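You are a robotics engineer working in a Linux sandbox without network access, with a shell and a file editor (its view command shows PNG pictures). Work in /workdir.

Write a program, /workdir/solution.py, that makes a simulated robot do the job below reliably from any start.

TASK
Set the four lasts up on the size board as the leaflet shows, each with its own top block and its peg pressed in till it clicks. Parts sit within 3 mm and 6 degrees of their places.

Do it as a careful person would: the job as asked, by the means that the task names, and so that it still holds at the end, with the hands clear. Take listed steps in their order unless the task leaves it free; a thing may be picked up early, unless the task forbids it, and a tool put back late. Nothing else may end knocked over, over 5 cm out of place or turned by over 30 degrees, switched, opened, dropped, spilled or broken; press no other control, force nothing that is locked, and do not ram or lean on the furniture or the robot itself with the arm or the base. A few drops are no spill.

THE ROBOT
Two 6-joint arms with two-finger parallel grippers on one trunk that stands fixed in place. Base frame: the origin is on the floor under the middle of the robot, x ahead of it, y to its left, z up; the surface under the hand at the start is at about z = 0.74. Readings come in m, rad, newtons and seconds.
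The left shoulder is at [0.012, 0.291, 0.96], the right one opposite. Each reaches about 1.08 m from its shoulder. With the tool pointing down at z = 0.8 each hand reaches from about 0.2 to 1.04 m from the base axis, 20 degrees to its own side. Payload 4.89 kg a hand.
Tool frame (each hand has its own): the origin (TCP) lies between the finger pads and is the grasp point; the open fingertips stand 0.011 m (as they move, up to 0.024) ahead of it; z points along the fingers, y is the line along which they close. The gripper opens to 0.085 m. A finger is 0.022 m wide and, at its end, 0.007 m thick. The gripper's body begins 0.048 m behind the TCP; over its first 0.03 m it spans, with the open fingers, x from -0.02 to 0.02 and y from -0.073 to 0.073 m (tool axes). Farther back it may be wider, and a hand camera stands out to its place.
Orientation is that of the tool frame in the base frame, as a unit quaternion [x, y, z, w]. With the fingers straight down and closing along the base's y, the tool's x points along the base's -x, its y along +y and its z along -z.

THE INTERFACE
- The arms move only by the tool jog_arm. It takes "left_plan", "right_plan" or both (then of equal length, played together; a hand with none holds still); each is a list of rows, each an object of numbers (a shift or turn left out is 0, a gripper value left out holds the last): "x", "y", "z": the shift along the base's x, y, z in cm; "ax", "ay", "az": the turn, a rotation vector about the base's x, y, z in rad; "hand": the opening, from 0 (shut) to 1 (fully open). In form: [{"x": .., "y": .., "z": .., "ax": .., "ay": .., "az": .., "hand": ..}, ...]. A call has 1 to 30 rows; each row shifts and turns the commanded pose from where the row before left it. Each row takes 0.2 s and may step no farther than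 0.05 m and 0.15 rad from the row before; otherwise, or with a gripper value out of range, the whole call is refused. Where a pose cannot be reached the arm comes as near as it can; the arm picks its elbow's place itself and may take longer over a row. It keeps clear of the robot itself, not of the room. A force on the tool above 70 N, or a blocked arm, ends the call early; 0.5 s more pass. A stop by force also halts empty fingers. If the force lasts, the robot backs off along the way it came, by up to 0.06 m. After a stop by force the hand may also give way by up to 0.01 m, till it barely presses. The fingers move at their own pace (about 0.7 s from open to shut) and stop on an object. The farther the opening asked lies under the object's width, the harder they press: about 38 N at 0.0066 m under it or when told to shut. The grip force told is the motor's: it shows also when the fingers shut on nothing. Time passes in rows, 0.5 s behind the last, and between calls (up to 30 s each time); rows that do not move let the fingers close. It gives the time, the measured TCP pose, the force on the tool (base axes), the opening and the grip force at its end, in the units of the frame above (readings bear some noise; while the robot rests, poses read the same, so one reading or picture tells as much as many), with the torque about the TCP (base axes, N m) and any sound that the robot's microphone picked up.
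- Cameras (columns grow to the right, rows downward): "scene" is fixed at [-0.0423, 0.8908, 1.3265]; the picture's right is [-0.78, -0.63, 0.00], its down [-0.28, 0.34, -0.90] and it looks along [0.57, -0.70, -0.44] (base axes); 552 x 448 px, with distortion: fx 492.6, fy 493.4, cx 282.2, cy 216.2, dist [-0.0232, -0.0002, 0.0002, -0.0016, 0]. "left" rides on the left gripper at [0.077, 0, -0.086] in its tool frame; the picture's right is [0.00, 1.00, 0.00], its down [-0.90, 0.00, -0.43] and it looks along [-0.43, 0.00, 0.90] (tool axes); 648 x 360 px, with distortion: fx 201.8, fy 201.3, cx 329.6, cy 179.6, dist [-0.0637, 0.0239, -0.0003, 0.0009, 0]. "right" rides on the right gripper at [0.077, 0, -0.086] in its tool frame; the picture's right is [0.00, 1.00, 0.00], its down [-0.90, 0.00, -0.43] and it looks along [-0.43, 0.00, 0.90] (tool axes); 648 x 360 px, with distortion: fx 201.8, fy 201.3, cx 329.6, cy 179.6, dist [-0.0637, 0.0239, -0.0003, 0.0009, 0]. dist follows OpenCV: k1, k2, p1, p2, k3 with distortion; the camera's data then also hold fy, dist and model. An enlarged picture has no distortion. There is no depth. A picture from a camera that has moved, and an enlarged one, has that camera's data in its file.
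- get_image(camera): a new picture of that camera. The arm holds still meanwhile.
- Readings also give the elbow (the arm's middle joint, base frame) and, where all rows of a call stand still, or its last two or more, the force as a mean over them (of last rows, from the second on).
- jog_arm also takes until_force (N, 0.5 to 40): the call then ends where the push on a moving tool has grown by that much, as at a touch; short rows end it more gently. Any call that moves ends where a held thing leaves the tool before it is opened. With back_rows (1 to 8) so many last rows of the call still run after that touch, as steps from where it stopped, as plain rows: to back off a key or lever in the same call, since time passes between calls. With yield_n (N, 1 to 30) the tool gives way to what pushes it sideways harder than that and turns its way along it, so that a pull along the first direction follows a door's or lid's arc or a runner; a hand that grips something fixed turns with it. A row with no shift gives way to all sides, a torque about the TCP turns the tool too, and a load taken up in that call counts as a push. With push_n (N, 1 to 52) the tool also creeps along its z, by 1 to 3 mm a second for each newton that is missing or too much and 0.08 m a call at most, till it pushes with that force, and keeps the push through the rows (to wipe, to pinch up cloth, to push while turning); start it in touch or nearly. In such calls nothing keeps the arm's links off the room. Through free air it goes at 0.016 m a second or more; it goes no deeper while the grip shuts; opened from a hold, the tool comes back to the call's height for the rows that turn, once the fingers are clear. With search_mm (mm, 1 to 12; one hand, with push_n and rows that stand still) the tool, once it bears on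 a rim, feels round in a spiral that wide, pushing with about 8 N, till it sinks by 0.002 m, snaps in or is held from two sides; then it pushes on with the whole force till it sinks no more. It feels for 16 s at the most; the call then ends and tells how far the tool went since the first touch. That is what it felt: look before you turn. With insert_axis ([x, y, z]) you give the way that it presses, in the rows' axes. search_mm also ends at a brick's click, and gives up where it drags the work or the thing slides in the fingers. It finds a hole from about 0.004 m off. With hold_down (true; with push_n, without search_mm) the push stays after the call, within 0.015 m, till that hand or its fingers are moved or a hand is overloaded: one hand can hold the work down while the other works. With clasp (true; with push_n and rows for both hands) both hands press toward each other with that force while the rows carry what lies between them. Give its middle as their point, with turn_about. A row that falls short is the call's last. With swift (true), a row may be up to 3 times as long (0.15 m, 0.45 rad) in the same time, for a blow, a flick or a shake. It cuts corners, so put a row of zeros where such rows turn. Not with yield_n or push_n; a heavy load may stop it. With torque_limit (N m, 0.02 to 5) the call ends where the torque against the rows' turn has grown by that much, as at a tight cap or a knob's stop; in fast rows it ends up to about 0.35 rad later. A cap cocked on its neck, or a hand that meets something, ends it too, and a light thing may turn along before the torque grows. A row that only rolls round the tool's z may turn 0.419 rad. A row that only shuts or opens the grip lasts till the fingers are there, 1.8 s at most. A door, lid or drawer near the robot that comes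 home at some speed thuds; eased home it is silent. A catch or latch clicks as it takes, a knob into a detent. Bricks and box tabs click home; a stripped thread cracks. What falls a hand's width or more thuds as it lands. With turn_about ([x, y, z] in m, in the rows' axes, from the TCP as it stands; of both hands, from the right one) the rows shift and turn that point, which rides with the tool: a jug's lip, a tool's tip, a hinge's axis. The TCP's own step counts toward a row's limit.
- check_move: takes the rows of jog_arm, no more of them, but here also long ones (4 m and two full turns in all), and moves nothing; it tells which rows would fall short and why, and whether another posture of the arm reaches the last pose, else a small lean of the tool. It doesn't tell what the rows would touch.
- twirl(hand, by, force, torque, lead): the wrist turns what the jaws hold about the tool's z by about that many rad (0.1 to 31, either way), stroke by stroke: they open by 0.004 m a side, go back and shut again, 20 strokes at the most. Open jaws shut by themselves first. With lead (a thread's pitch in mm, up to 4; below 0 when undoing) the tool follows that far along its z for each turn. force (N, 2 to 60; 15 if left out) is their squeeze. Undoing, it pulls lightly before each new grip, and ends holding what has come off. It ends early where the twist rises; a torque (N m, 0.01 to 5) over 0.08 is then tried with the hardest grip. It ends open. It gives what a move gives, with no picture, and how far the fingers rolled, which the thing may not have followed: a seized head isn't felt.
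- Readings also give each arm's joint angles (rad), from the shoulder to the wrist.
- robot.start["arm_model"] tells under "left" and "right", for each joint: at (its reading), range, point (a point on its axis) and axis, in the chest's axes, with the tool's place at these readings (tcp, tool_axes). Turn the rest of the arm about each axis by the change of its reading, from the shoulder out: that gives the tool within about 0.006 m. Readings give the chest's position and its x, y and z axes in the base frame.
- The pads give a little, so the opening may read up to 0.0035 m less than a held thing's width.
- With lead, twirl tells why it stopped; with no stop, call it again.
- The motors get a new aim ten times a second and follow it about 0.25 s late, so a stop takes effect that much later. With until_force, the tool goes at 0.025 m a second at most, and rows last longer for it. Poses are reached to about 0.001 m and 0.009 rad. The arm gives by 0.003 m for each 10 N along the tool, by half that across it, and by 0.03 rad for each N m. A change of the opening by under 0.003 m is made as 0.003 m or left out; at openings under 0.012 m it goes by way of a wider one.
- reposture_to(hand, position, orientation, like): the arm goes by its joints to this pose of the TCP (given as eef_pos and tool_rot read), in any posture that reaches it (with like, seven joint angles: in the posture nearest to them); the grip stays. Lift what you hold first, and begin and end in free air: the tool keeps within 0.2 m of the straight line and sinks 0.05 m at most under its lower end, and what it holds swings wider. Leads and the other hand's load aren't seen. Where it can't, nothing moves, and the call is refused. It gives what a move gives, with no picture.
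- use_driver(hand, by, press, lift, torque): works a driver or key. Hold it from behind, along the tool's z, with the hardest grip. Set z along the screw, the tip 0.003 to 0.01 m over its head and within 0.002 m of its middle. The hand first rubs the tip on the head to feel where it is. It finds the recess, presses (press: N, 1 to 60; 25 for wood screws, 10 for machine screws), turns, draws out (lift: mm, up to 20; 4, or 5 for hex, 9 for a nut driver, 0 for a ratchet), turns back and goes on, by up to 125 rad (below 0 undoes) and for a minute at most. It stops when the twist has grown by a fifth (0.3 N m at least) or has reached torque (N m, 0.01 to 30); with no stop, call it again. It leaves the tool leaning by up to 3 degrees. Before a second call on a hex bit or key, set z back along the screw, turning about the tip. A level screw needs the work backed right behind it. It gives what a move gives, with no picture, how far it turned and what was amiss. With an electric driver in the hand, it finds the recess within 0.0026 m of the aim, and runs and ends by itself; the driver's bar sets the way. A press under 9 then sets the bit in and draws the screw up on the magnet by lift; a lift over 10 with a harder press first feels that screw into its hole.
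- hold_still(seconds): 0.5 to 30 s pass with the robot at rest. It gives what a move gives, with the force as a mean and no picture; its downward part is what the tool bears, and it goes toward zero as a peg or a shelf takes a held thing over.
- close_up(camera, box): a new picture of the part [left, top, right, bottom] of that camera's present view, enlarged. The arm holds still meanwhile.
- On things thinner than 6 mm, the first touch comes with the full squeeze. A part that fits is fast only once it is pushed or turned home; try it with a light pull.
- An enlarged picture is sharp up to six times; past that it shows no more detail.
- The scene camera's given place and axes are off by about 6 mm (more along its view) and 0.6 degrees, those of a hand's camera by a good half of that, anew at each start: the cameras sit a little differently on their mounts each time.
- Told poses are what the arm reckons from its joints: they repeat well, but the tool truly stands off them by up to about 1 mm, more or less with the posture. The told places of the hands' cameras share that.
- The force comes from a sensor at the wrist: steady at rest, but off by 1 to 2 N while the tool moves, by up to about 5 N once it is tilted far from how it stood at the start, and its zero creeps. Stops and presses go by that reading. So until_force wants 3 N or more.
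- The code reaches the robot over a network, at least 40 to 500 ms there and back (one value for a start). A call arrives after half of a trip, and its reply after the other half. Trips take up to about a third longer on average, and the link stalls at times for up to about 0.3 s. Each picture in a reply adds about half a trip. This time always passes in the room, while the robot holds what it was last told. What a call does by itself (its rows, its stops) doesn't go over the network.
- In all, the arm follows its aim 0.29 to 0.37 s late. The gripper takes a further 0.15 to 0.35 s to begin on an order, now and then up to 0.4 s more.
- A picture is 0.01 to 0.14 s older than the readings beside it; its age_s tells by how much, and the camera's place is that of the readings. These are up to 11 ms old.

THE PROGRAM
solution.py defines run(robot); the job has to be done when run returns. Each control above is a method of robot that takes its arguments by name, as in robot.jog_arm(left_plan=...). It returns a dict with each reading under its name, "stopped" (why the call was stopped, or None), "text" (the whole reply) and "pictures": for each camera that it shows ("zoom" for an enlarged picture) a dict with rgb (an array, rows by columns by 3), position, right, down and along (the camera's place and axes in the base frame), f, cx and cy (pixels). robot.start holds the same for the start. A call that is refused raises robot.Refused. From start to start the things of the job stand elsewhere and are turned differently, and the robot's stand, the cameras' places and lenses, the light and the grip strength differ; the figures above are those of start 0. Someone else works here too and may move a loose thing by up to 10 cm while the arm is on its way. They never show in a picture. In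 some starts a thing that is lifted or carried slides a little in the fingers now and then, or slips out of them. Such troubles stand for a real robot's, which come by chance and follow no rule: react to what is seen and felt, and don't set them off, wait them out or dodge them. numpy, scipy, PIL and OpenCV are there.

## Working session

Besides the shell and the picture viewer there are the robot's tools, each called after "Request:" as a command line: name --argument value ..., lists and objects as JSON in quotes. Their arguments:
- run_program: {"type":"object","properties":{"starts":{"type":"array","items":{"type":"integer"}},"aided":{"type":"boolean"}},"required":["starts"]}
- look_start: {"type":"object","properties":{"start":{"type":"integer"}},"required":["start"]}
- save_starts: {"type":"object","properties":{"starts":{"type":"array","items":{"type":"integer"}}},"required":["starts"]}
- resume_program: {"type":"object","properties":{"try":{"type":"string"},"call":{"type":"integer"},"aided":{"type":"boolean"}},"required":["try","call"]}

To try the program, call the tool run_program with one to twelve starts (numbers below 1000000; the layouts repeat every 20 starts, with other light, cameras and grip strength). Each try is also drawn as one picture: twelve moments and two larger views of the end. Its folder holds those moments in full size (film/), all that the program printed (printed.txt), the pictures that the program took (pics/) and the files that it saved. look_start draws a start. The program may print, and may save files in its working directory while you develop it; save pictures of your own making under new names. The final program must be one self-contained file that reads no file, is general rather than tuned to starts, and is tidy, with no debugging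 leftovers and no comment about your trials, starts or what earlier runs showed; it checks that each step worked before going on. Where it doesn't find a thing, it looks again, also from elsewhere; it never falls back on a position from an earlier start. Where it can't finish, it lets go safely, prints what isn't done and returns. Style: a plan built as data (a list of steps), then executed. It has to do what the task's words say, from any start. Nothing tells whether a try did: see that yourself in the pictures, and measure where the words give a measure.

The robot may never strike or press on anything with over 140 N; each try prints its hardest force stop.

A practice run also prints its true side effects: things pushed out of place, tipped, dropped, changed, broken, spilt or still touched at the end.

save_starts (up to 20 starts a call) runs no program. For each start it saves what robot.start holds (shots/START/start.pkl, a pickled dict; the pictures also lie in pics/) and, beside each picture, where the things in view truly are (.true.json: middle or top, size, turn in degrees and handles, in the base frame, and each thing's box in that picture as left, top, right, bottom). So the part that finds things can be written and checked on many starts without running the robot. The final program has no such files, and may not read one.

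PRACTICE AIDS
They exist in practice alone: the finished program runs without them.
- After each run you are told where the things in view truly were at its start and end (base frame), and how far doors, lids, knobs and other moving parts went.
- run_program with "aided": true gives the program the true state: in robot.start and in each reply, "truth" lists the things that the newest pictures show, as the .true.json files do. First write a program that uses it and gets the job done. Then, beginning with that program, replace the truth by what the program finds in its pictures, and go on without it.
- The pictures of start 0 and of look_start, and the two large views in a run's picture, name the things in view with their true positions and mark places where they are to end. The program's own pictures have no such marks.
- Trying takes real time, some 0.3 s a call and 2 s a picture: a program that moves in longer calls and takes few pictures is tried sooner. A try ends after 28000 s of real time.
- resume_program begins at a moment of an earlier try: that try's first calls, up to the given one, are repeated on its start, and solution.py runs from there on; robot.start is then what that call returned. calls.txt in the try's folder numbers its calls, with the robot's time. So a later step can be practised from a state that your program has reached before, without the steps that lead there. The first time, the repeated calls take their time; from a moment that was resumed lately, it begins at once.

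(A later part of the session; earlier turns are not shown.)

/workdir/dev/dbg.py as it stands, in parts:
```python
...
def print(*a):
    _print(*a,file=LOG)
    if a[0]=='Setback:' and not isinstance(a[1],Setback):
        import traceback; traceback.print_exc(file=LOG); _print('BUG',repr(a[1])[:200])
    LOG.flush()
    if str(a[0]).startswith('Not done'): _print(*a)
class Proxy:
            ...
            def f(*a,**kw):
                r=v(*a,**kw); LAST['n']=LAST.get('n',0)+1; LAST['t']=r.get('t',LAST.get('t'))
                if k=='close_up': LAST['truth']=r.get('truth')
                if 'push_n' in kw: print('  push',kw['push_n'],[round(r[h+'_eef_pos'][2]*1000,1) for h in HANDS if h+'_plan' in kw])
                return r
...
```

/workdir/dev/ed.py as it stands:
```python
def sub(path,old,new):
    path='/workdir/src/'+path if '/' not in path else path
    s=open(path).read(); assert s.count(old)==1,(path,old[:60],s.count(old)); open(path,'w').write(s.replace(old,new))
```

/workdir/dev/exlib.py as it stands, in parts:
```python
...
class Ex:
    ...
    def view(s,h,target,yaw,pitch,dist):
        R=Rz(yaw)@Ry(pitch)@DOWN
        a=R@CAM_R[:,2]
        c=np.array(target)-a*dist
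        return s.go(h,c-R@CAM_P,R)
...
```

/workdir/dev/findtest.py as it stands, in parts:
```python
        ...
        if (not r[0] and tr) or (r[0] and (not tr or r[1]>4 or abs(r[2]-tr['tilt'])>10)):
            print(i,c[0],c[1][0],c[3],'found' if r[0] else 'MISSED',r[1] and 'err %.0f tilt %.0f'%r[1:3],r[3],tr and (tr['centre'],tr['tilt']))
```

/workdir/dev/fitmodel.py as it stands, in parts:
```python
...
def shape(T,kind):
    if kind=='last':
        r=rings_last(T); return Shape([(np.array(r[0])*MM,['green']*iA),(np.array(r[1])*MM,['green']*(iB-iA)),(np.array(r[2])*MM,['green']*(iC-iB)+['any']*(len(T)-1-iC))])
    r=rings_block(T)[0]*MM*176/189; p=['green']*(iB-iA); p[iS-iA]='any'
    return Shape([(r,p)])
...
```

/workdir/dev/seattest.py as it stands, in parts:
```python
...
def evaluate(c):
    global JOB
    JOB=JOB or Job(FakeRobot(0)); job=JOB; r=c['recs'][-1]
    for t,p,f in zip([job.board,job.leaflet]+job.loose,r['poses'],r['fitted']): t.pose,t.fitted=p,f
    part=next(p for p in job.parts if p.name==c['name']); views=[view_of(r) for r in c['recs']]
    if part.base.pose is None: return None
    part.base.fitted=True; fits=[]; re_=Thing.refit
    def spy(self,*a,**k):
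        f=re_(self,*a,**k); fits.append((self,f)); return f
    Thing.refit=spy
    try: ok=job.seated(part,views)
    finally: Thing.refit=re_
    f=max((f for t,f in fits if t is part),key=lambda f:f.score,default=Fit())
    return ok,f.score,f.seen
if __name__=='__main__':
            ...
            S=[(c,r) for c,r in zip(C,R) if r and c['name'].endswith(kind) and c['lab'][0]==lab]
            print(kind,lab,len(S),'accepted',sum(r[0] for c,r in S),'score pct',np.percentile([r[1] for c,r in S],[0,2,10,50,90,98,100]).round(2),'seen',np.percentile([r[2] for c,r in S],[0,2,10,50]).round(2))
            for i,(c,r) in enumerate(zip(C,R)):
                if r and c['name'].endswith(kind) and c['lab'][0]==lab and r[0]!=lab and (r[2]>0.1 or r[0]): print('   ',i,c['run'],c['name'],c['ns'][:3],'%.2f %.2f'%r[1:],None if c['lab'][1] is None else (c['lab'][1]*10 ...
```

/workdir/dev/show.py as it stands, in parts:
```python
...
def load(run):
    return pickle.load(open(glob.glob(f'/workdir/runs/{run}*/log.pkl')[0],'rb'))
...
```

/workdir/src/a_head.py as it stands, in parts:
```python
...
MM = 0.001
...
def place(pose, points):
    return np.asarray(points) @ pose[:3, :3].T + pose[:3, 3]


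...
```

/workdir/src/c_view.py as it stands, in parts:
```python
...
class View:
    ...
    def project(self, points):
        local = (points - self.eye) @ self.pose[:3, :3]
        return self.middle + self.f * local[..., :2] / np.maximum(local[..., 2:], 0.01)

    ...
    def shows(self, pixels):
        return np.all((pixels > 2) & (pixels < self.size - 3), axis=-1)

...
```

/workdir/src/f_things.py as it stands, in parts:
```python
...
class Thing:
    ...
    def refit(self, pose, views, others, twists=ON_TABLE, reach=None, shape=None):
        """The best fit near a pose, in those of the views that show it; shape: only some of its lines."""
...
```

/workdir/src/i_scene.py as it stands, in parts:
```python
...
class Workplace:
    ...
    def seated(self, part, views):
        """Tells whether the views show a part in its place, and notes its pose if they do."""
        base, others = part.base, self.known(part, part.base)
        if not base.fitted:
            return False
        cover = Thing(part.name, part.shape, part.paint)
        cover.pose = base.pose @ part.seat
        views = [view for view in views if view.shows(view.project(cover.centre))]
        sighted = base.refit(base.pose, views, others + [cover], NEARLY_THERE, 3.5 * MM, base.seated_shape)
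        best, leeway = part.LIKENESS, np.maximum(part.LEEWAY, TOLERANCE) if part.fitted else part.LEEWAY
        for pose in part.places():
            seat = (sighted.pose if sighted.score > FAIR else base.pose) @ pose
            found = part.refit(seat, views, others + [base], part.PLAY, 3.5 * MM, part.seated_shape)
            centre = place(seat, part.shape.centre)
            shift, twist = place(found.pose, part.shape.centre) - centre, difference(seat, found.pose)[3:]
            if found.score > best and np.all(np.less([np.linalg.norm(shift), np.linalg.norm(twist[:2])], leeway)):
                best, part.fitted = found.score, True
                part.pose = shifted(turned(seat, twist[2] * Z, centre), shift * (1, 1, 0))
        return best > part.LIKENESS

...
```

```bash
cd /workdir && for s in 86 88 89; do grep -A12 "^== red last" runs/025_start$s/dbg.txt | grep -v take_aim| cut -c1-110 | head -10; grep "seated red last" runs/025_start$s/dbg.txt | tail -1; done; python3 dev/story.py 025 | cut -c1-700
```

```text
== red last right cost 0.0 tilt 0 cam t w 46 [ 0.51 -0.45  0.76] t 427.5 call 188
  #55 confirm last 0.93 1.00 -0.5 0.3 0 0 0 0.1
  #56 hold 0.79/0.80 -0.2 -0.4 -0.1 -0.2 -0.2 -0.3 open 48.6 
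  #57 hold 0.87/0.87 0 0.2 0.1 -0.2 0.1 -0.1 open 48.6 
  #58 hold 0.87/0.87 0 0 -0.1 -0.2 0.1 -0.1 open 48.6 
  feel put_in True left 3.6 [-0.1  0.4  1.3]
  feel back True left 6.2 [ 1.2  1.  -0.4]
  feel back False left -0.1 [ 0.4  1.  -0.4]
  #59 seated red last True base 0.79 own 0.88 1.1 -0.1 -0.2 -0.2 -0.1 -0.8
== white top block right cost 0.5 tilt 0 cam h w 38 [ 0.73 -0.3   0.76] t 476.1 call 209
  #152 seated red last True base 0.96 own 0.88 0.3 0.3 0.5 0 1.7 -0.4
== red last right cost 2.0 tilt 0 cam t w 22 [ 0.69 -0.36  0.76] t 287.4 call 137
  #43 confirm last 0.93 1.00 -0.3 0.1 0 0 0 -0.2
  #44 hold 0.89/0.89 0.5 -0.4 -0.4 -0.4 -0.1 1.6 open 22.4 
  #45 hold 0.91/0.91 0.1 0 -0.4 -0.1 -0.3 0 open 22.4 
  #46 hold 0.93/0.93 0.1 0 -0.2 -0.1 -0.2 -0.1 open 22.4 
  feel put_in True left 3.2 [ 1.4 -0.2  0.1]
  feel back True left 5.9 [ 1.2 -0.9 -1.8]
  feel back False left 0.0 [-0.1  0.2 -1.3]
  #47 seated red last True base 0.90 own 0.92 0.1 -0.4 0 -0.3 -0.3 -0.4
== white top block right cost 1.3 tilt 0 cam h w 38 [ 0.92 -0.3   0.76] t 337.5 call 161
  #142 seated red last True base 0.95 own 0.86 -1 0.1 0.7 0.3 2.1 -0.2
== red last right cost 3.1 tilt 14 cam h w 22 [ 0.71 -0.31  0.76] t 285.3 call 119
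  #37 confirm last 0.86 1.00 0.1 -0.4 0 0 0 0
  #38 hold 0.77/0.78 -0.4 0.3 -0.1 0.3 0 0.8 open 22.4 
  STOP stopped in row 17 (right hand): the held thing left the tool; the commanded pose is now th [ 0.5  -0.09
Setback: the right hand did not get where it was sent (stopped in row 17 (right hand): the held thing left the
  find red last True [39, 40] ([0.54, -0.166, 0.757], 'up', array([0., 0., 1.]))
  find red last True [41, 42] ([0.54, -0.166, 0.757], 'up', array([0., 0., 1.]))
== red last left cost 1.0 tilt 0 cam h w 46 [ 0.54 -0.17  0.76] t 344.1 call 142
  #43 confirm last 0.92 1.00 0.5 -0.5 0 0 0 0.1
  #44 hold 0.88/0.88 -0.2 0 0 0 0.4 0.1 open 49.0 
  #97 seated red last True base 0.93 own 0.86 0 -0.5 0.4 0.3 2.1 -0.1
##### 025_start80
white last: [l c0.0 t0 t w58 @36] SLIP #18(0.46 0.45 0.762 up 0 0 1) #20(0.46 0.45 0.762 up 0 0 1) [l c1.0 t0 t w58 @57] slid#24(5.8 -0.4 3.1 0.1 3.5 2.2)
blue last: [r c0.4 t14 t w54 @79] SLIP
white block: [r c0.5 t0 h w38 @151] SLIP #47(0.46 -0.11 0.757 up 0 0 1) #49(0.46 -0.11 0.757 up 0 0 1) [l c0.7 t0 t w38 @172]
##### 025_start81
yellow block: [r c0.6 t0 t w33 @164] !the fingers missed the yellow block #48(0.75 -0.51 0.755 up 0 0 1) #50(0.75 -0.51 0.755 up 0 0 1) [r c1.5 t0 t w33 @182]
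red peg: [l c0.0 t0 h w16 @314] down14 #79(0.71 0.24 0.748 up -1 -0.1 0.1) #81(0.71 0.24 0.748 up -1 -0.1 0.1) [l c0.7 t39 h w16 @338]
##### 025_start82
red peg: [l c1.5 t0 t w16 @308] down15 #80(0.72 0.39 0.748 up -1 -0.1 0.1) #82(0.72 0.39 0.748 up -1 -0.1 0.1) [l c0.7 t39 h w16 @334]
##### 025_start83
white last: [l c0.7 t0 h w58 @48] unseated#27(white last 0.78 1.5 0.8 1 2.9 0 2.3) unseated#28(white last 0.86 1.3 0.8 0.9 2.5 -0.2 2.6) #28(0.58 -0.04 0.773 up 0 0.1 1) unseated#30(white last 0.86 1.3 0.7 0.7 2.5 -0.3 2.7) #30(0.58 -0.04 0.773 up 0 0.1 1) [l c1.2 t3 t w58 @81]
blue last: [r c0.4 t14 t w54 @104] !the blue last is not where it was #38(0.51 -0.16 0.76 up 0 0 1) #40(0.51 -0.16 0.76 up 0 0 1) [r c1.3 t15 t w54 @120] SLIP #44(0.36 -0.05 0.76 up 0 0 1) #46(0.36 -0.05 0.76 up 0 0 1) [l c3.5 t0 h w26 @142]
white peg: [l c0.0 t0 t w16 @288] SLIP #85(0.41 0.07 0.748 up -1 0.1 0.1) #87(0.41 0.07 0.748 up -1 0.1 0.1) [r c1.3 t39 h w16 @309]
red peg: [l c0.7 t39 h w16 @404] SLIP #106(0.56 0.36 0.748 up -1 -0.1 0.1) #108(0.56 0.36 0.748 up -1 -0.1 0.1) [l c1.6 t39 h w16 @429]
##### 025_start84
white last: [l c2.1 t14 h w58 @40] !the white last is not where it was #20(0.74 0.42 0.762 up 0 0 1) #22(0.74 0.42 0.762 up 0 0 1) [l c2.4 t0 h w58 @55] SLIP #26(0.66 0.08 0.776 up 0 0 1) #28(0.66 0.08 0.776 up 0 0 1) [r c2.1 t0 h w58 @76]
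white block: [r c0.0 t0 t w38 @170] SLIP #52(0.53 -0.37 0.757 up 0 0 1) #54(0.53 -0.37 0.757 up 0 0 1) [r c1.4 t0 h w38 @190] slid#58(-4.3 0.2 8.3 2 1.8 0.2)
blue block: [l c0.0 t0 t w35 @208] SLIP #63(0.35 0.05 0.758 up 0.1 -1 -0.2) #65(0.35 0.05 0.758 up 0.1 -1 -0.2) [r c6.8 t45 t w57 @242] down14 #72(0.36 0.04 0.756 up 0 0 1) #74(0.36 0.04 0.756 up 0 0 1) [r c0.6 t0 t w35 @267] miss16 slid#80(1.4 0 -0.9 -0.4 -8.7 -0.2)
blue peg: [r c0.0 t0 h w16 @365] SLIP #100(0.40 -0.10 0.748 up -1 0.1 0.1) #102(0.40 -0.10 0.748 up -1 0.1 0.1) [r c1.3 t40 h w16 @390]
##### 025_start85
white last: [l c0.0 t0 t w58 @36] SLIP #19(0.41 0.48 0.762 up 0 0 1) #21(0.41 0.48 0.762 up 0 0 1) [l c0.9 t0 t w58 @58]
blue last: [r c1.6 t14 h w54 @80] SLIP #30(0.52 -0.21 0.76 up 0 0 1) #32(0.52 -0.21 0.76 up 0 0 1) [l c1.4 t14 t w54 @105]
blue block: [l c0.0 t0 t w35 @192] slid#57(4.3 -0.2 6.8 -1.2 -0.6 1.4)
blue peg: [r c0.0 t0 h w16 @282] SLIP #77(0.47 -0.16 0.748 up -1 0 0.1) #86(0.47 -0.16 0.748 up -1 0.1 0.1) !the blue peg is not in its hole #90(0.47 -0.16 0.748 up -1 0.1 0.1) !the blue peg is not in its hole #94(0.47 -0.16 0.748 up -1 0.1 0.1) !the blue peg is not in its hole #98(0.47 -0.16 0.748 up -1 0.1 0.1) !the blue peg is not in its hole #102(0.47 -0.16 0.748 up -1 0.1 0.1) !the blue peg is not in its hole #106(0.47 -0.16 0.748 up -1 0.1 0.1) !the blue peg is not in its hole #110(0.47 -0.16 0.748 up -1 0.1 0.1) !the blue peg is not in its hole #114(0.47 -0.16 0.748 up -1 0.1 0.1) !the blue peg is not in its hole #118(0.47 -0.16 0.748 up -1 0.1 0.1) #120(0.47 -0.16 0.748 up -1 0.1 0.1
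##### 025_start86
white last: [l c3.5 t0 t w28 @36] slid#18(2.3 -0.1 2.9 -0.2 -18.2 2.1) slid#19(1.2 -0.1 3.2 0.1 -12.8 -0.4) slid#20(1.6 0 0.3 0 -6.4 0) miss5 slid#21(1.4 0 2.5 -0.1 -12.1 0) slid#22(0.5 -0.1 1.7 0 -6.2 0.5) miss8 slid#23(2.3 0.1 0.9 0.1 -10.8 -0.3) slid#24(0.4 -0.1 1.8 -0.1 -6.4 0.1) !the white last has shifted too far in the fingers down-0F #25(0.47 0.40 0.762 up 0 0 1) #27(0.47 0.40 0.762 up 0 0 1) [l c0.4 t0 t w58 @78] SLIP #31(0.51 -0.14 0.775 up 0.2 0 1) #33(0.51 -0.14 0.775 up 0.2 0 1) [r c1.2 t9 h w58 @102] SLIP #36(0.52 -0.13 0.776 up 0 0 1) #38(0.52 -0.13 0.776 up 0 0 1) [r c2.5 t14 h w58 @121]
blue last: [r c0.4 t14 t w54 @142] slid#47(3.1 0.3 0.9 0.3 1.2 -1.2)
white block: [r c0.5 t0 h w38 @209] SLIP #62(0.68 -0.28 0.757 up 0 0 1) #64(0.68 -0.28 0.757 up 0 0 1) [r c1.4 t0 h w38 @232]
white peg: [l c0.0 t0 t w16 @308] SLIP #89(0.37 -0.19 0.748 up -1 0.1 0.1) #91(0.37 -0.19 0.748 up -1 0.1 0.1) [r c0.3 t19 t w16 @331] !the white block is not to be seen in its place down15 unseated#101(white peg 0.49 -1.6 0 -0.2 0.6 -4.9 0) #101(0.71 -0.31 0.748 up -1 0.1 0.1) #103(0.71 -0.31 0.748 up -1 0.1 0.1) [r c2.1 t40 h w16 @368] SLIP #107(0.60 -0.39 0.748 up -1 0.1 0.1) #109(0.60 -0.39 0.748 up -1 0.1 0.1) [r c13.4 t30 h w15 @391] down15 #114(0.51 -0.41 0.748 up -1 0.1 0.1) #116(0.51 -0.41 0.748 up -1 0.1 0.1) [r c4.0 t39 h w16 @414]
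yellow peg: [r c0.7 t40 h w16 @475] !the yellow peg is not where it was #129(0.59 -0.43 0.748 up -1 0.1 0.1) #131(0.59 -0.43 0.748 up -1 0.1 0.1) [r c2.6 t40 h w16 @490]
red peg: [l c9.5 t6 t w15 @522] SLIP #140(0.78 0.22 0.748 up -1 -0.1 0.1) #142(0.78 0.22 0.748 up -1 -0.1 0.1) [l c2.1 t40 h w16 @546]
##### 025_start87
white last: [l c0.7 t0 h w58 @48] miss5 miss7 miss6
white block: [r c1.0 t0 t w38 @152] !the fingers missed the white block #50(0.76 -0.31 0.757 up 0 0 1) #52(0.76 -0.31 0.757 up 0 0 1) [r c0.9 t0 t w38 @170]
blue block: [l c0.0 t0 t w35 @189] SLIP #61(0.41 -0.01 0.756 up 0 0 1) #63(0.41 -0.01 0.756 up 0 0 1) [r c1.0 t0 h w35 @216]
yellow block: [r c1.1 t0 h w33 @234] miss18 slid#74(-1.4 0 3.5 0 -7.2 -0.4)
##### 025_start88
blue last: [r c2.1 t14 h w54 @59] SLIP #23(0.67 -0.25 0.76 up 0 0 1) #25(0.67 -0.25 0.76 up 0 0 1) [r c3.9 t0 h w26 @82]
yellow last: [l c0.7 t0 h w50 @103] !the yellow last is not where it was #34(0.70 0.33 0.759 up 0 0 1) #36(0.70 0.33 0.759 up 0 0 1) [l c1.6 t0 h w50 @116]
blue block: [l c1.0 t0 t w35 @180] miss17 slid#57(0.9 0 -0.6 -0.2 -6 -0.1)
yellow block: [r c1.3 t14 t w33 @206] SLIP #62(0.84 -0.28 0.755 up 0 0 1) #64(0.84 -0.28 0.755 up 0 0 1) [r c1.2 t0 t w33 @230] SLIP #69(0.61 -0.28 0.758 up 0.1 1 -0.2) #71(0.61 -0.28 0.758 up 0.1 1 -0.2) [r c7.0 t45 h w53 @251] down15 #75(0.61 -0.31 0.755 up 0 0 1) #77(0.61 -0.31 0.755 up 0 0 1) [r c2.6 t0 t w33 @274]
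red block: [l c7.3 t9 h w30 @294] slid#85(0.2 -1 0.3 -7 0.6 2.2)
white peg: [l c0.2 t14 t w16 @314] SLIP #91(0.58 0.26 0.748 up -1 0.1 0.1) #93(0.58 0.26 0.748 up -1 0.1 0.1) [l c1.4 t39 h w16 @337] SLIP #97(0.59 0.26 0.748 up -1 0.1 0.1) #99(0.58 0.27 0.748 up -1 0.1 0.1) [l c2.8 t39 h w16 @356] miss29 miss29 miss29 miss29 miss29 miss29 !the white peg does not go in down17 #115(0.47 -0.11 0.748 up -1 0.1 0.1) #117(0.47 -0.11 0.748 up -1 0.1 0.1) [r c2.3 t19 t w16 @421]
##### 025_start89
yellow last: [l c0.0 t0 t w50 @83] !the yellow last is not where it was #28(0.80 0.36 0.759 up 0 0 1) #30(0.80 0.36 0.759 up 0 0 1) [l c0.9 t0 t w50 @98]
red last: [r c3.1 t14 h w22 @119] SLIP #39(0.54 -0.17 0.757 up 0 0 1) #41(0.54 -0.17 0.757 up 0 0 1) [l c1.0 t0 h w46 @142]
white block: [r c3.9 t9 h w38 @165] slid#49(0.6 2 -0.8 8.8 0.1 -0.9)
white peg: [l c0.2 t14 t w16 @241] SLIP #70(0.57 -0.00 0.748 up -1 0.1 0.1) #72(0.57 -0.00 0.748 up -1 0.1 0.1) [r c0.9 t40 h w16 @265]
red peg: [l c1.7 t19 h w16 @358] unseated#97(red block 0.76 3.1 -0.8 0 0 0 0.2)
```

```bash
cd /workdir && grep -n -A16 "#77" runs/025_start85/dbg.txt | cut -c1-150 | head -24; python3 dev/show.py 025_start85 79 80 88 89
```

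```text
119:  #77 seated blue peg NO base 0.82 own 0.18 0.1 0.3 -2.5 0.3 -0.1 0
120-  find blue peg True [77, 78] ([0.468, -0.156, 0.748], 'up', array([-0.99,  0.02,  0.14]))
121-  #79 seated blue peg True base 0.92 own 0.58 -0.1 -0.1 0 0.2 0.2 0
122-  #81 seated white last True base 0.96 own 0.86 -0.1 -0.6 -0.7 -0.6 0 0.3
123-  #81 seated white top block True base 0.84 own 0.93 0.6 -0.4 0 0 0 -0.3
124-  #81 seated white peg True base 0.88 own 0.90 0.3 0.8 -10 -0.4 -0.1 0
125-  #82 seated blue last True base 0.92 own 0.86 -0.7 -0.1 -0.1 0 0.1 0.6
126-  #82 seated blue top block True base 0.86 own 0.87 0.2 -0.6 0 0 0 0
127-  #82 seated blue peg NO base 0.87 own 0.23 0 0.3 0 0.1 0 0
128-  #83 seated blue peg NO base 0.95 own 0.19 -0.3 0.4 0 0.3 0.2 0
129-The blue peg is out of its place.
130-  #85 seated yellow last True base 0.92 own 0.82 0.3 0.4 0.5 0.4 0.4 -0.5
131-  #85 seated yellow top block True base 0.84 own 0.94 -0.1 -0.4 0 0 0 0
132-  #86 seated blue peg NO base 0.96 own 0.22 1 0.1 3.7 0.6 1 0
133-  find blue peg True [86, 87] ([0.467, -0.157, 0.748], 'up', array([-0.99,  0.13,  0.1 ]))
134-  #88 seated blue peg True base 0.92 own 0.60 -0.1 0.1 0 0.2 0.1 0
135-  feel press False left -0.0 [-0.1 -0.6 -0.2]
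```

View /workdir/pics/a.png

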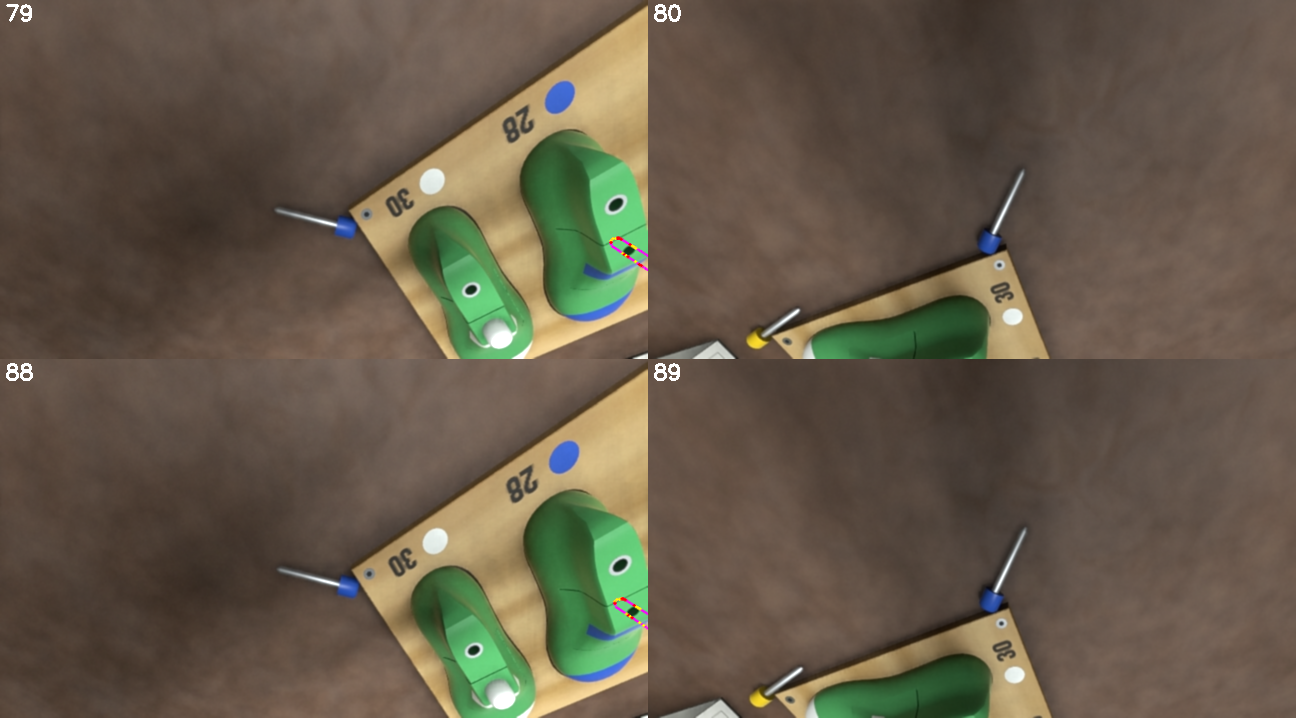

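```bash
cd /workdir && python3 - <<'E'
import sys; sys.path.insert(0,'dev')
from ed import sub
sub('i_scene.py','''        views = [view for view in views if view.shows(view.project(cover.centre))]
''','')
sub('i_scene.py','''            found = part.refit(seat, views, others + [base], part.PLAY, 3.5 * MM, part.seated_shape)
''','''            whole = [view for view in views if view.shows(view.project(place(seat, part.shape.points))).mean() > 0.8]
            found = part.refit(seat, whole, others + [base], part.PLAY, 3.5 * MM, part.seated_shape)
''')
s=open('dev/seattest.py').read()
s=s.replace("return ok,f.score,f.seen","return ok,f.score,f.seen,f.matched").replace("%r[1:],","%r[1:3],r[3],").replace("[0,2,10,50]).round(2))","[0,2,10,50]).round(2),'matched',np.percentile([r[3] for c,r in S],[0,2,10,50]).round())").replace("and (r[2]>0.1 or r[0]):","and c['lab'][1] is not None:")
open('dev/seattest.py','w').write(s)
E
rm /tmp/seats.pkl; python3 dev/seattest.py 2>&1 | cut -c1-170
```

```text
last True 433 accepted 426 score pct [0.75 0.77 0.8  0.86 0.91 0.94 0.96] seen [0.67 0.79 0.84 0.9 ] matched [148. 166. 180. 209.]
    117 018_start42 white last [32] 0.76 0.99 207 [2. 1. 0.] 0
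    142 018_start45 blue last [28] 0.80 0.98 224 [ 1.  0. -0.] 0
    255 018_start54 white last [21] 0.84 1.00 234 [2. 2. 0.] 0
    390 021_start63 red last [60] 0.85 1.00 272 [ 3. -1.  0.] 0
    520 021_start69 white last [25] 0.80 1.00 218 [1. 1. 0.] 0
    612 021_start72 white last [24, 25] 0.89 1.78 444 [3. 1. 0.] 0
    998 024_start74 white last [21] 0.86 0.98 239 [0. 1. 0.] 0
last False 91 accepted 9 score pct [0.   0.   0.04 0.13 0.86 0.89 0.9 ] seen [0.   0.   0.67 1.72] matched [ 0.  0. 15. 45.]
    46 017_start46 red last [84] 0.87 0.95 212 [-0.  0.  1.] 2
    47 017_start46 red last [85, 86] 0.77 1.43 323 [-0.  0.  1.] 2
    170 018_start48 yellow last [86] 0.86 0.89 195 [-1. -1.  1.] 2
    1266 025_start86 red last [152] 0.88 0.95 199 [-0. -1.  1.] 2
    1324 025_start88 red last [142] 0.86 0.94 202 [-1. -0.  1.] 2
    1352 025_start89 red last [97] 0.86 0.94 209 [-0. -1.  1.] 2
block True 365 accepted 365 score pct [0.64 0.76 0.82 0.93 0.94 0.95 0.95] seen [0.57 0.6  0.62 1.  ] matched [25. 26. 29. 39.]
block False 70 accepted 6 score pct [0.   0.   0.   0.08 0.76 0.94 0.96] seen [0. 0. 0. 1.] matched [0. 0. 0. 8.]
    171 018_start48 yellow top block [86] 0.85 0.63 29 [ 1. -1.  2.] 2
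    1267 025_start86 red top block [152] 0.79 0.64 26 [ 2. -1.  1.] 2
    1355 025_start89 red top block [98, 99] 0.96 1.53 78 [ 1. -0.  1.] 2
peg True 290 accepted 290 score pct [0.56 0.61 0.69 0.82 0.95 0.96 0.96] seen [0.31 0.32 0.34 0.57] matched [17. 19. 20. 30.]
peg False 107 accepted 1 score pct [0.   0.   0.   0.23 0.41 0.47 0.86] seen [0.   0.   0.   1.18] matched [ 0.  0.  0. 17.]
```

```bash
cd /workdir && for s in 86 88 89; do echo S$s; python3 - <<E
import sys; sys.path.insert(0,'dev')
from show import *
L=load('025_start$s'); prev=None
for n,r in enumerate(L):
    for t in r['truth'] or []:
        if t['name']=='red-toed last':
            k=(t['centre'],t['tilt'],t['yaw'])
            if k!=prev and 0.74<t['foot_top_z'][0]: print(n,r['call'],r['load'],k,t['foot_top_z'])
            prev=k
E
done; grep -A22 "^== red top" runs/025_start89/dbg.txt | cut -c1-110 | head -12;  grep -A22 "^== red peg" runs/025_start89/dbg.txt | cut -c1-110
```

```text
S86
56 196 red last ([0.515, -0.441, 0.81], 0, 84.0) [0.78, 0.84]
57 199 red last ([0.625, 0.122, 0.805], 1, 0.0) [0.775, 0.836]
58 201 red last ([0.627, 0.122, 0.792], 1, 0.0) [0.762, 0.823]
59 209 None ([0.626, 0.122, 0.78], 0, -1.0) [0.75, 0.81]
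148 566 None ([0.625, 0.122, 0.781], 2, 0.0) [0.749, 0.814]
S88
44 148 red last ([0.685, -0.354, 0.81], 0, 158.0) [0.78, 0.841]
45 151 red last ([0.675, 0.121, 0.804], 0, 0.0) [0.774, 0.835]
46 153 red last ([0.676, 0.123, 0.792], 1, 0.0) [0.761, 0.822]
47 161 None ([0.675, 0.122, 0.78], 0, 0.0) [0.75, 0.81]
138 529 None ([0.674, 0.122, 0.781], 2, 0.0) [0.749, 0.814]
S89
38 130 red last ([0.717, -0.31, 0.81], 0, -2.0) [0.779, 0.84]
44 153 red last ([0.55, -0.168, 0.81], 0, -2.0) [0.78, 0.84]
45 155 red last ([0.725, 0.173, 0.806], 1, 0.0) [0.775, 0.837]
46 157 red last ([0.726, 0.173, 0.792], 1, 1.0) [0.761, 0.823]
47 165 None ([0.726, 0.172, 0.78], 0, 1.0) [0.75, 0.81]
67 241 None ([0.725, 0.171, 0.78], 0, 0.0) [0.75, 0.81]
93 378 None ([0.725, 0.171, 0.781], 2, 0.0) [0.749, 0.814]
== red top block left cost 1.1 tilt 0 cam h w 30 [0.66 0.57 0.75] t 532.1 call 223
  #63 confirm block 0.99 1.00 0.4 -0.5 0 0 0 0
  #64 hold 0.97/0.97 -0.4 0.1 -0.8 0.6 0.5 -0.2 open 31.6 
  #65 hold 0.78/0.78 0.2 0 -0.3 0 0.1 0 open 31.6 
  #65 take_aim last 0.90 0.19 0.2 0.1 0 0 0 0
  #66 hold 0.73/0.73 0 0 -0.1 0 0.1 -0.2 open 31.6 
  #66 take_aim last 0.87 0.27 0 -0.1 0 0 0 0
  feel put_in True left 3.5 [0.9 0.2 1.1]
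  #67 seated red top block True base 0.93 own 0.93 -0.2 -0.3 0 0 0 -0.1
== white peg left cost 0.2 tilt 14 cam t w 16 [0.8  0.47 0.8 ] t 575.3 call 241
  #68 confirm peg 0.86 0.61 0.7 -0.3 0 0 0 6.6
  #69 hold 0.95/0.95 -0.2 0.1 -0.3 0.4 0.9 -0.4 open 16.0 
== red peg left cost 1.7 tilt 19 cam h w 16 [0.84 0.48 0.75] t 831.5 call 358
  #89 confirm peg 0.97 1.00 0 -0.4 0 0 0 0.8
  #90 hold 0.96/0.96 0.1 -0.3 0.2 0.1 -0.1 0 open 15.6 
  #91 hold 0.85/0.85 0.4 0.2 0.1 0.1 0.2 -0.1 open 15.6 
  #91 take_aim block 0.91 1.00 1.9 0.1 0 0 0 0
  #92 hold 0.85/0.85 -0.1 0.1 0 0.1 0 0 open 15.6 
  #92 take_aim block 0.91 1.00 2.4 0.3 0 0 0 0
  feel put_in True left 8.0 [ 2.1  3.8 -4. ]
  #93 seated red peg True base 0.00 own 0.92 1.3 0.6 5.1 -0.2 0.5 0
  feel press True left 28.6 [ 0.1 -0.2  0.1]
  push 870.7 6
  push 869.7 17
  push 862.0 13
  push 856.1 12
  SOUND heard: snap 'snap'
  push 850.9 15
  #94 seated white last True base 0.98 own 0.81 0.4 -0.1 0.2 -0.4 0.4 0
  #94 seated white top block True base 0.81 own 0.88 -0.3 0.1 0 0 0 -0.3
  #94 seated white peg True base 0.84 own 0.87 0.4 0 -9 0.1 0 0
  #95 seated blue last True base 0.96 own 0.81 -0.3 0.2 -0.1 -0.5 0.3 -0.1
  #95 seated blue top block True base 0.79 own 0.86 -0.1 0.5 0 0 0 -1
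  #95 seated blue peg True base 0.82 own 0.74 1 0 -4.2 -0.5 0 0
  #96 seated yellow last True base 0.93 own 0.86 -0.6 -0.1 -0.2 0.3 0.3 0
```

```bash
cd /workdir && for s in 86 88 89 82; do echo S$s; grep "take_aim block\|^== .* peg\|seated .* peg True" runs/025_start$s/dbg.txt | awk '/^==/{printf "\n%s %s t%s%s: ",$2,$4,$8,$10;next} /take_aim/{printf "%s(%s %s) ",$1,$6,$7}' | tail -5; echo; done; python3 - <<E
import sys; sys.path.insert(0,'dev')
from show import *
L=load('025_start89')
for n in range(66,95):
    r=L[n]; print(n,r['load'],[(t['name'][:9],t['centre'],t['tilt']) for t in r['truth'] or [] if t['name'].startswith('red')]) if n in(66,67,68,74,75,76,80,81,82,86,87,88,90,91,92,93) else 0
E
python3 dev/show.py 025_start89 91 92 93 97
```

```text
S86
blue right t0t: #125(0.7 -0.9) #126(0.8 -0.6) 
yellow right t40h: 
yellow right t40h: #135(-0.3 -1.3) #136(-0.3 -1.2) 
red left t6t: 
red left t40h: #146(0.8 0.3) #147(1.3 0.2) 
S88
white left t39h: #103(1.5 -2.1) #104(1.6 -2.5) #105(1.4 -2) #106(1.4 -2.5) #107(1.5 -2.2) #108(1.6 -2.5) #109(1.5 -2.2) #110(1.5 -2.8) #111(1.3 -2.2) #112(1.5 -2.5) #113(1.6 -2.1) #114(1.7 -2.6) 
white right t19t: #121(0 -1.7) #122(0.4 -1.6) 
blue right t0t: #126(0 -1.2) #127(-0.2 -1.3) 
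yellow right t30h: #131(-0.5 -0.9) #132(-0.8 -1.4) 
red left t39h: #136(2.6 1.3) #137(2.6 1.3) 
S89
white left t14t: 
white right t40h: #76(-0.4 0) #77(-0.5 0.3) 
blue right t0t: #81(-0.3 0.6) #82(-0.3 0.8) 
yellow right t39h: #86(0.3 -0.7) #87(0.3 -0.6) 
red left t19h: #91(1.9 0.1) #92(2.4 0.3) 
S82
white left t0h: #65(-0.3 0.2) #66(-0.4 0.3) 
blue right t0t: #70(0.5 -0.7) #71(0.4 -0.7) 
yellow right t40h: #75(-0.3 -0.9) #76(-0.3 -1) 
red left t0t: 
red left t39h: #86(1 0.5) #87(1.2 0.6) 
66 red top block [('red-toed ', [0.726, 0.172, 0.78], 0), ('red-strip', [0.723, 0.173, 0.813], 0)]
67 None [('red-toed ', [0.725, 0.171, 0.78], 0), ('red-strip', [0.72, 0.172, 0.792], 0)]
68 None [('red-toed ', [0.725, 0.171, 0.78], 0), ('red-strip', [0.72, 0.172, 0.792], 0)]
74 None [('red-toed ', [0.725, 0.171, 0.78], 0), ('red-strip', [0.72, 0.172, 0.792], 0)]
75 white peg [('red-toed ', [0.725, 0.171, 0.78], 0), ('red-strip', [0.72, 0.172, 0.792], 0)]
76 white peg [('red-toed ', [0.725, 0.171, 0.78], 0), ('red-strip', [0.72, 0.172, 0.792], 0)]
80 blue peg [('red-toed ', [0.725, 0.171, 0.78], 0), ('red-strip', [0.72, 0.172, 0.792], 0)]
81 blue peg [('red-toed ', [0.725, 0.171, 0.78], 0), ('red-strip', [0.72, 0.172, 0.792], 0)]
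82 blue peg [('red-toed ', [0.725, 0.171, 0.78], 0), ('red-strip', [0.72, 0.172, 0.792], 0)]
86 yellow peg [('red-toed ', [0.725, 0.171, 0.78], 0), ('red-strip', [0.72, 0.172, 0.792], 0)]
87 yellow peg [('red-toed ', [0.725, 0.171, 0.78], 0), ('red-strip', [0.72, 0.172, 0.792], 0)]
88 None [('red-toed ', [0.725, 0.171, 0.78], 0), ('red-strip', [0.72, 0.172, 0.792], 0)]
90 red peg [('red-toed ', [0.725, 0.171, 0.78], 0), ('red-strip', [0.72, 0.172, 0.792], 0)]
91 red peg [('red-toed ', [0.725, 0.171, 0.78], 0), ('red-strip', [0.72, 0.172, 0.792], 0)]
92 red peg [('red-toed ', [0.725, 0.171, 0.78], 0), ('red-strip', [0.72, 0.172, 0.792], 0)]
93 None [('red-toed ', [0.725, 0.171, 0.781], 2), ('red-strip', [0.721, 0.172, 0.794], 2)]
```

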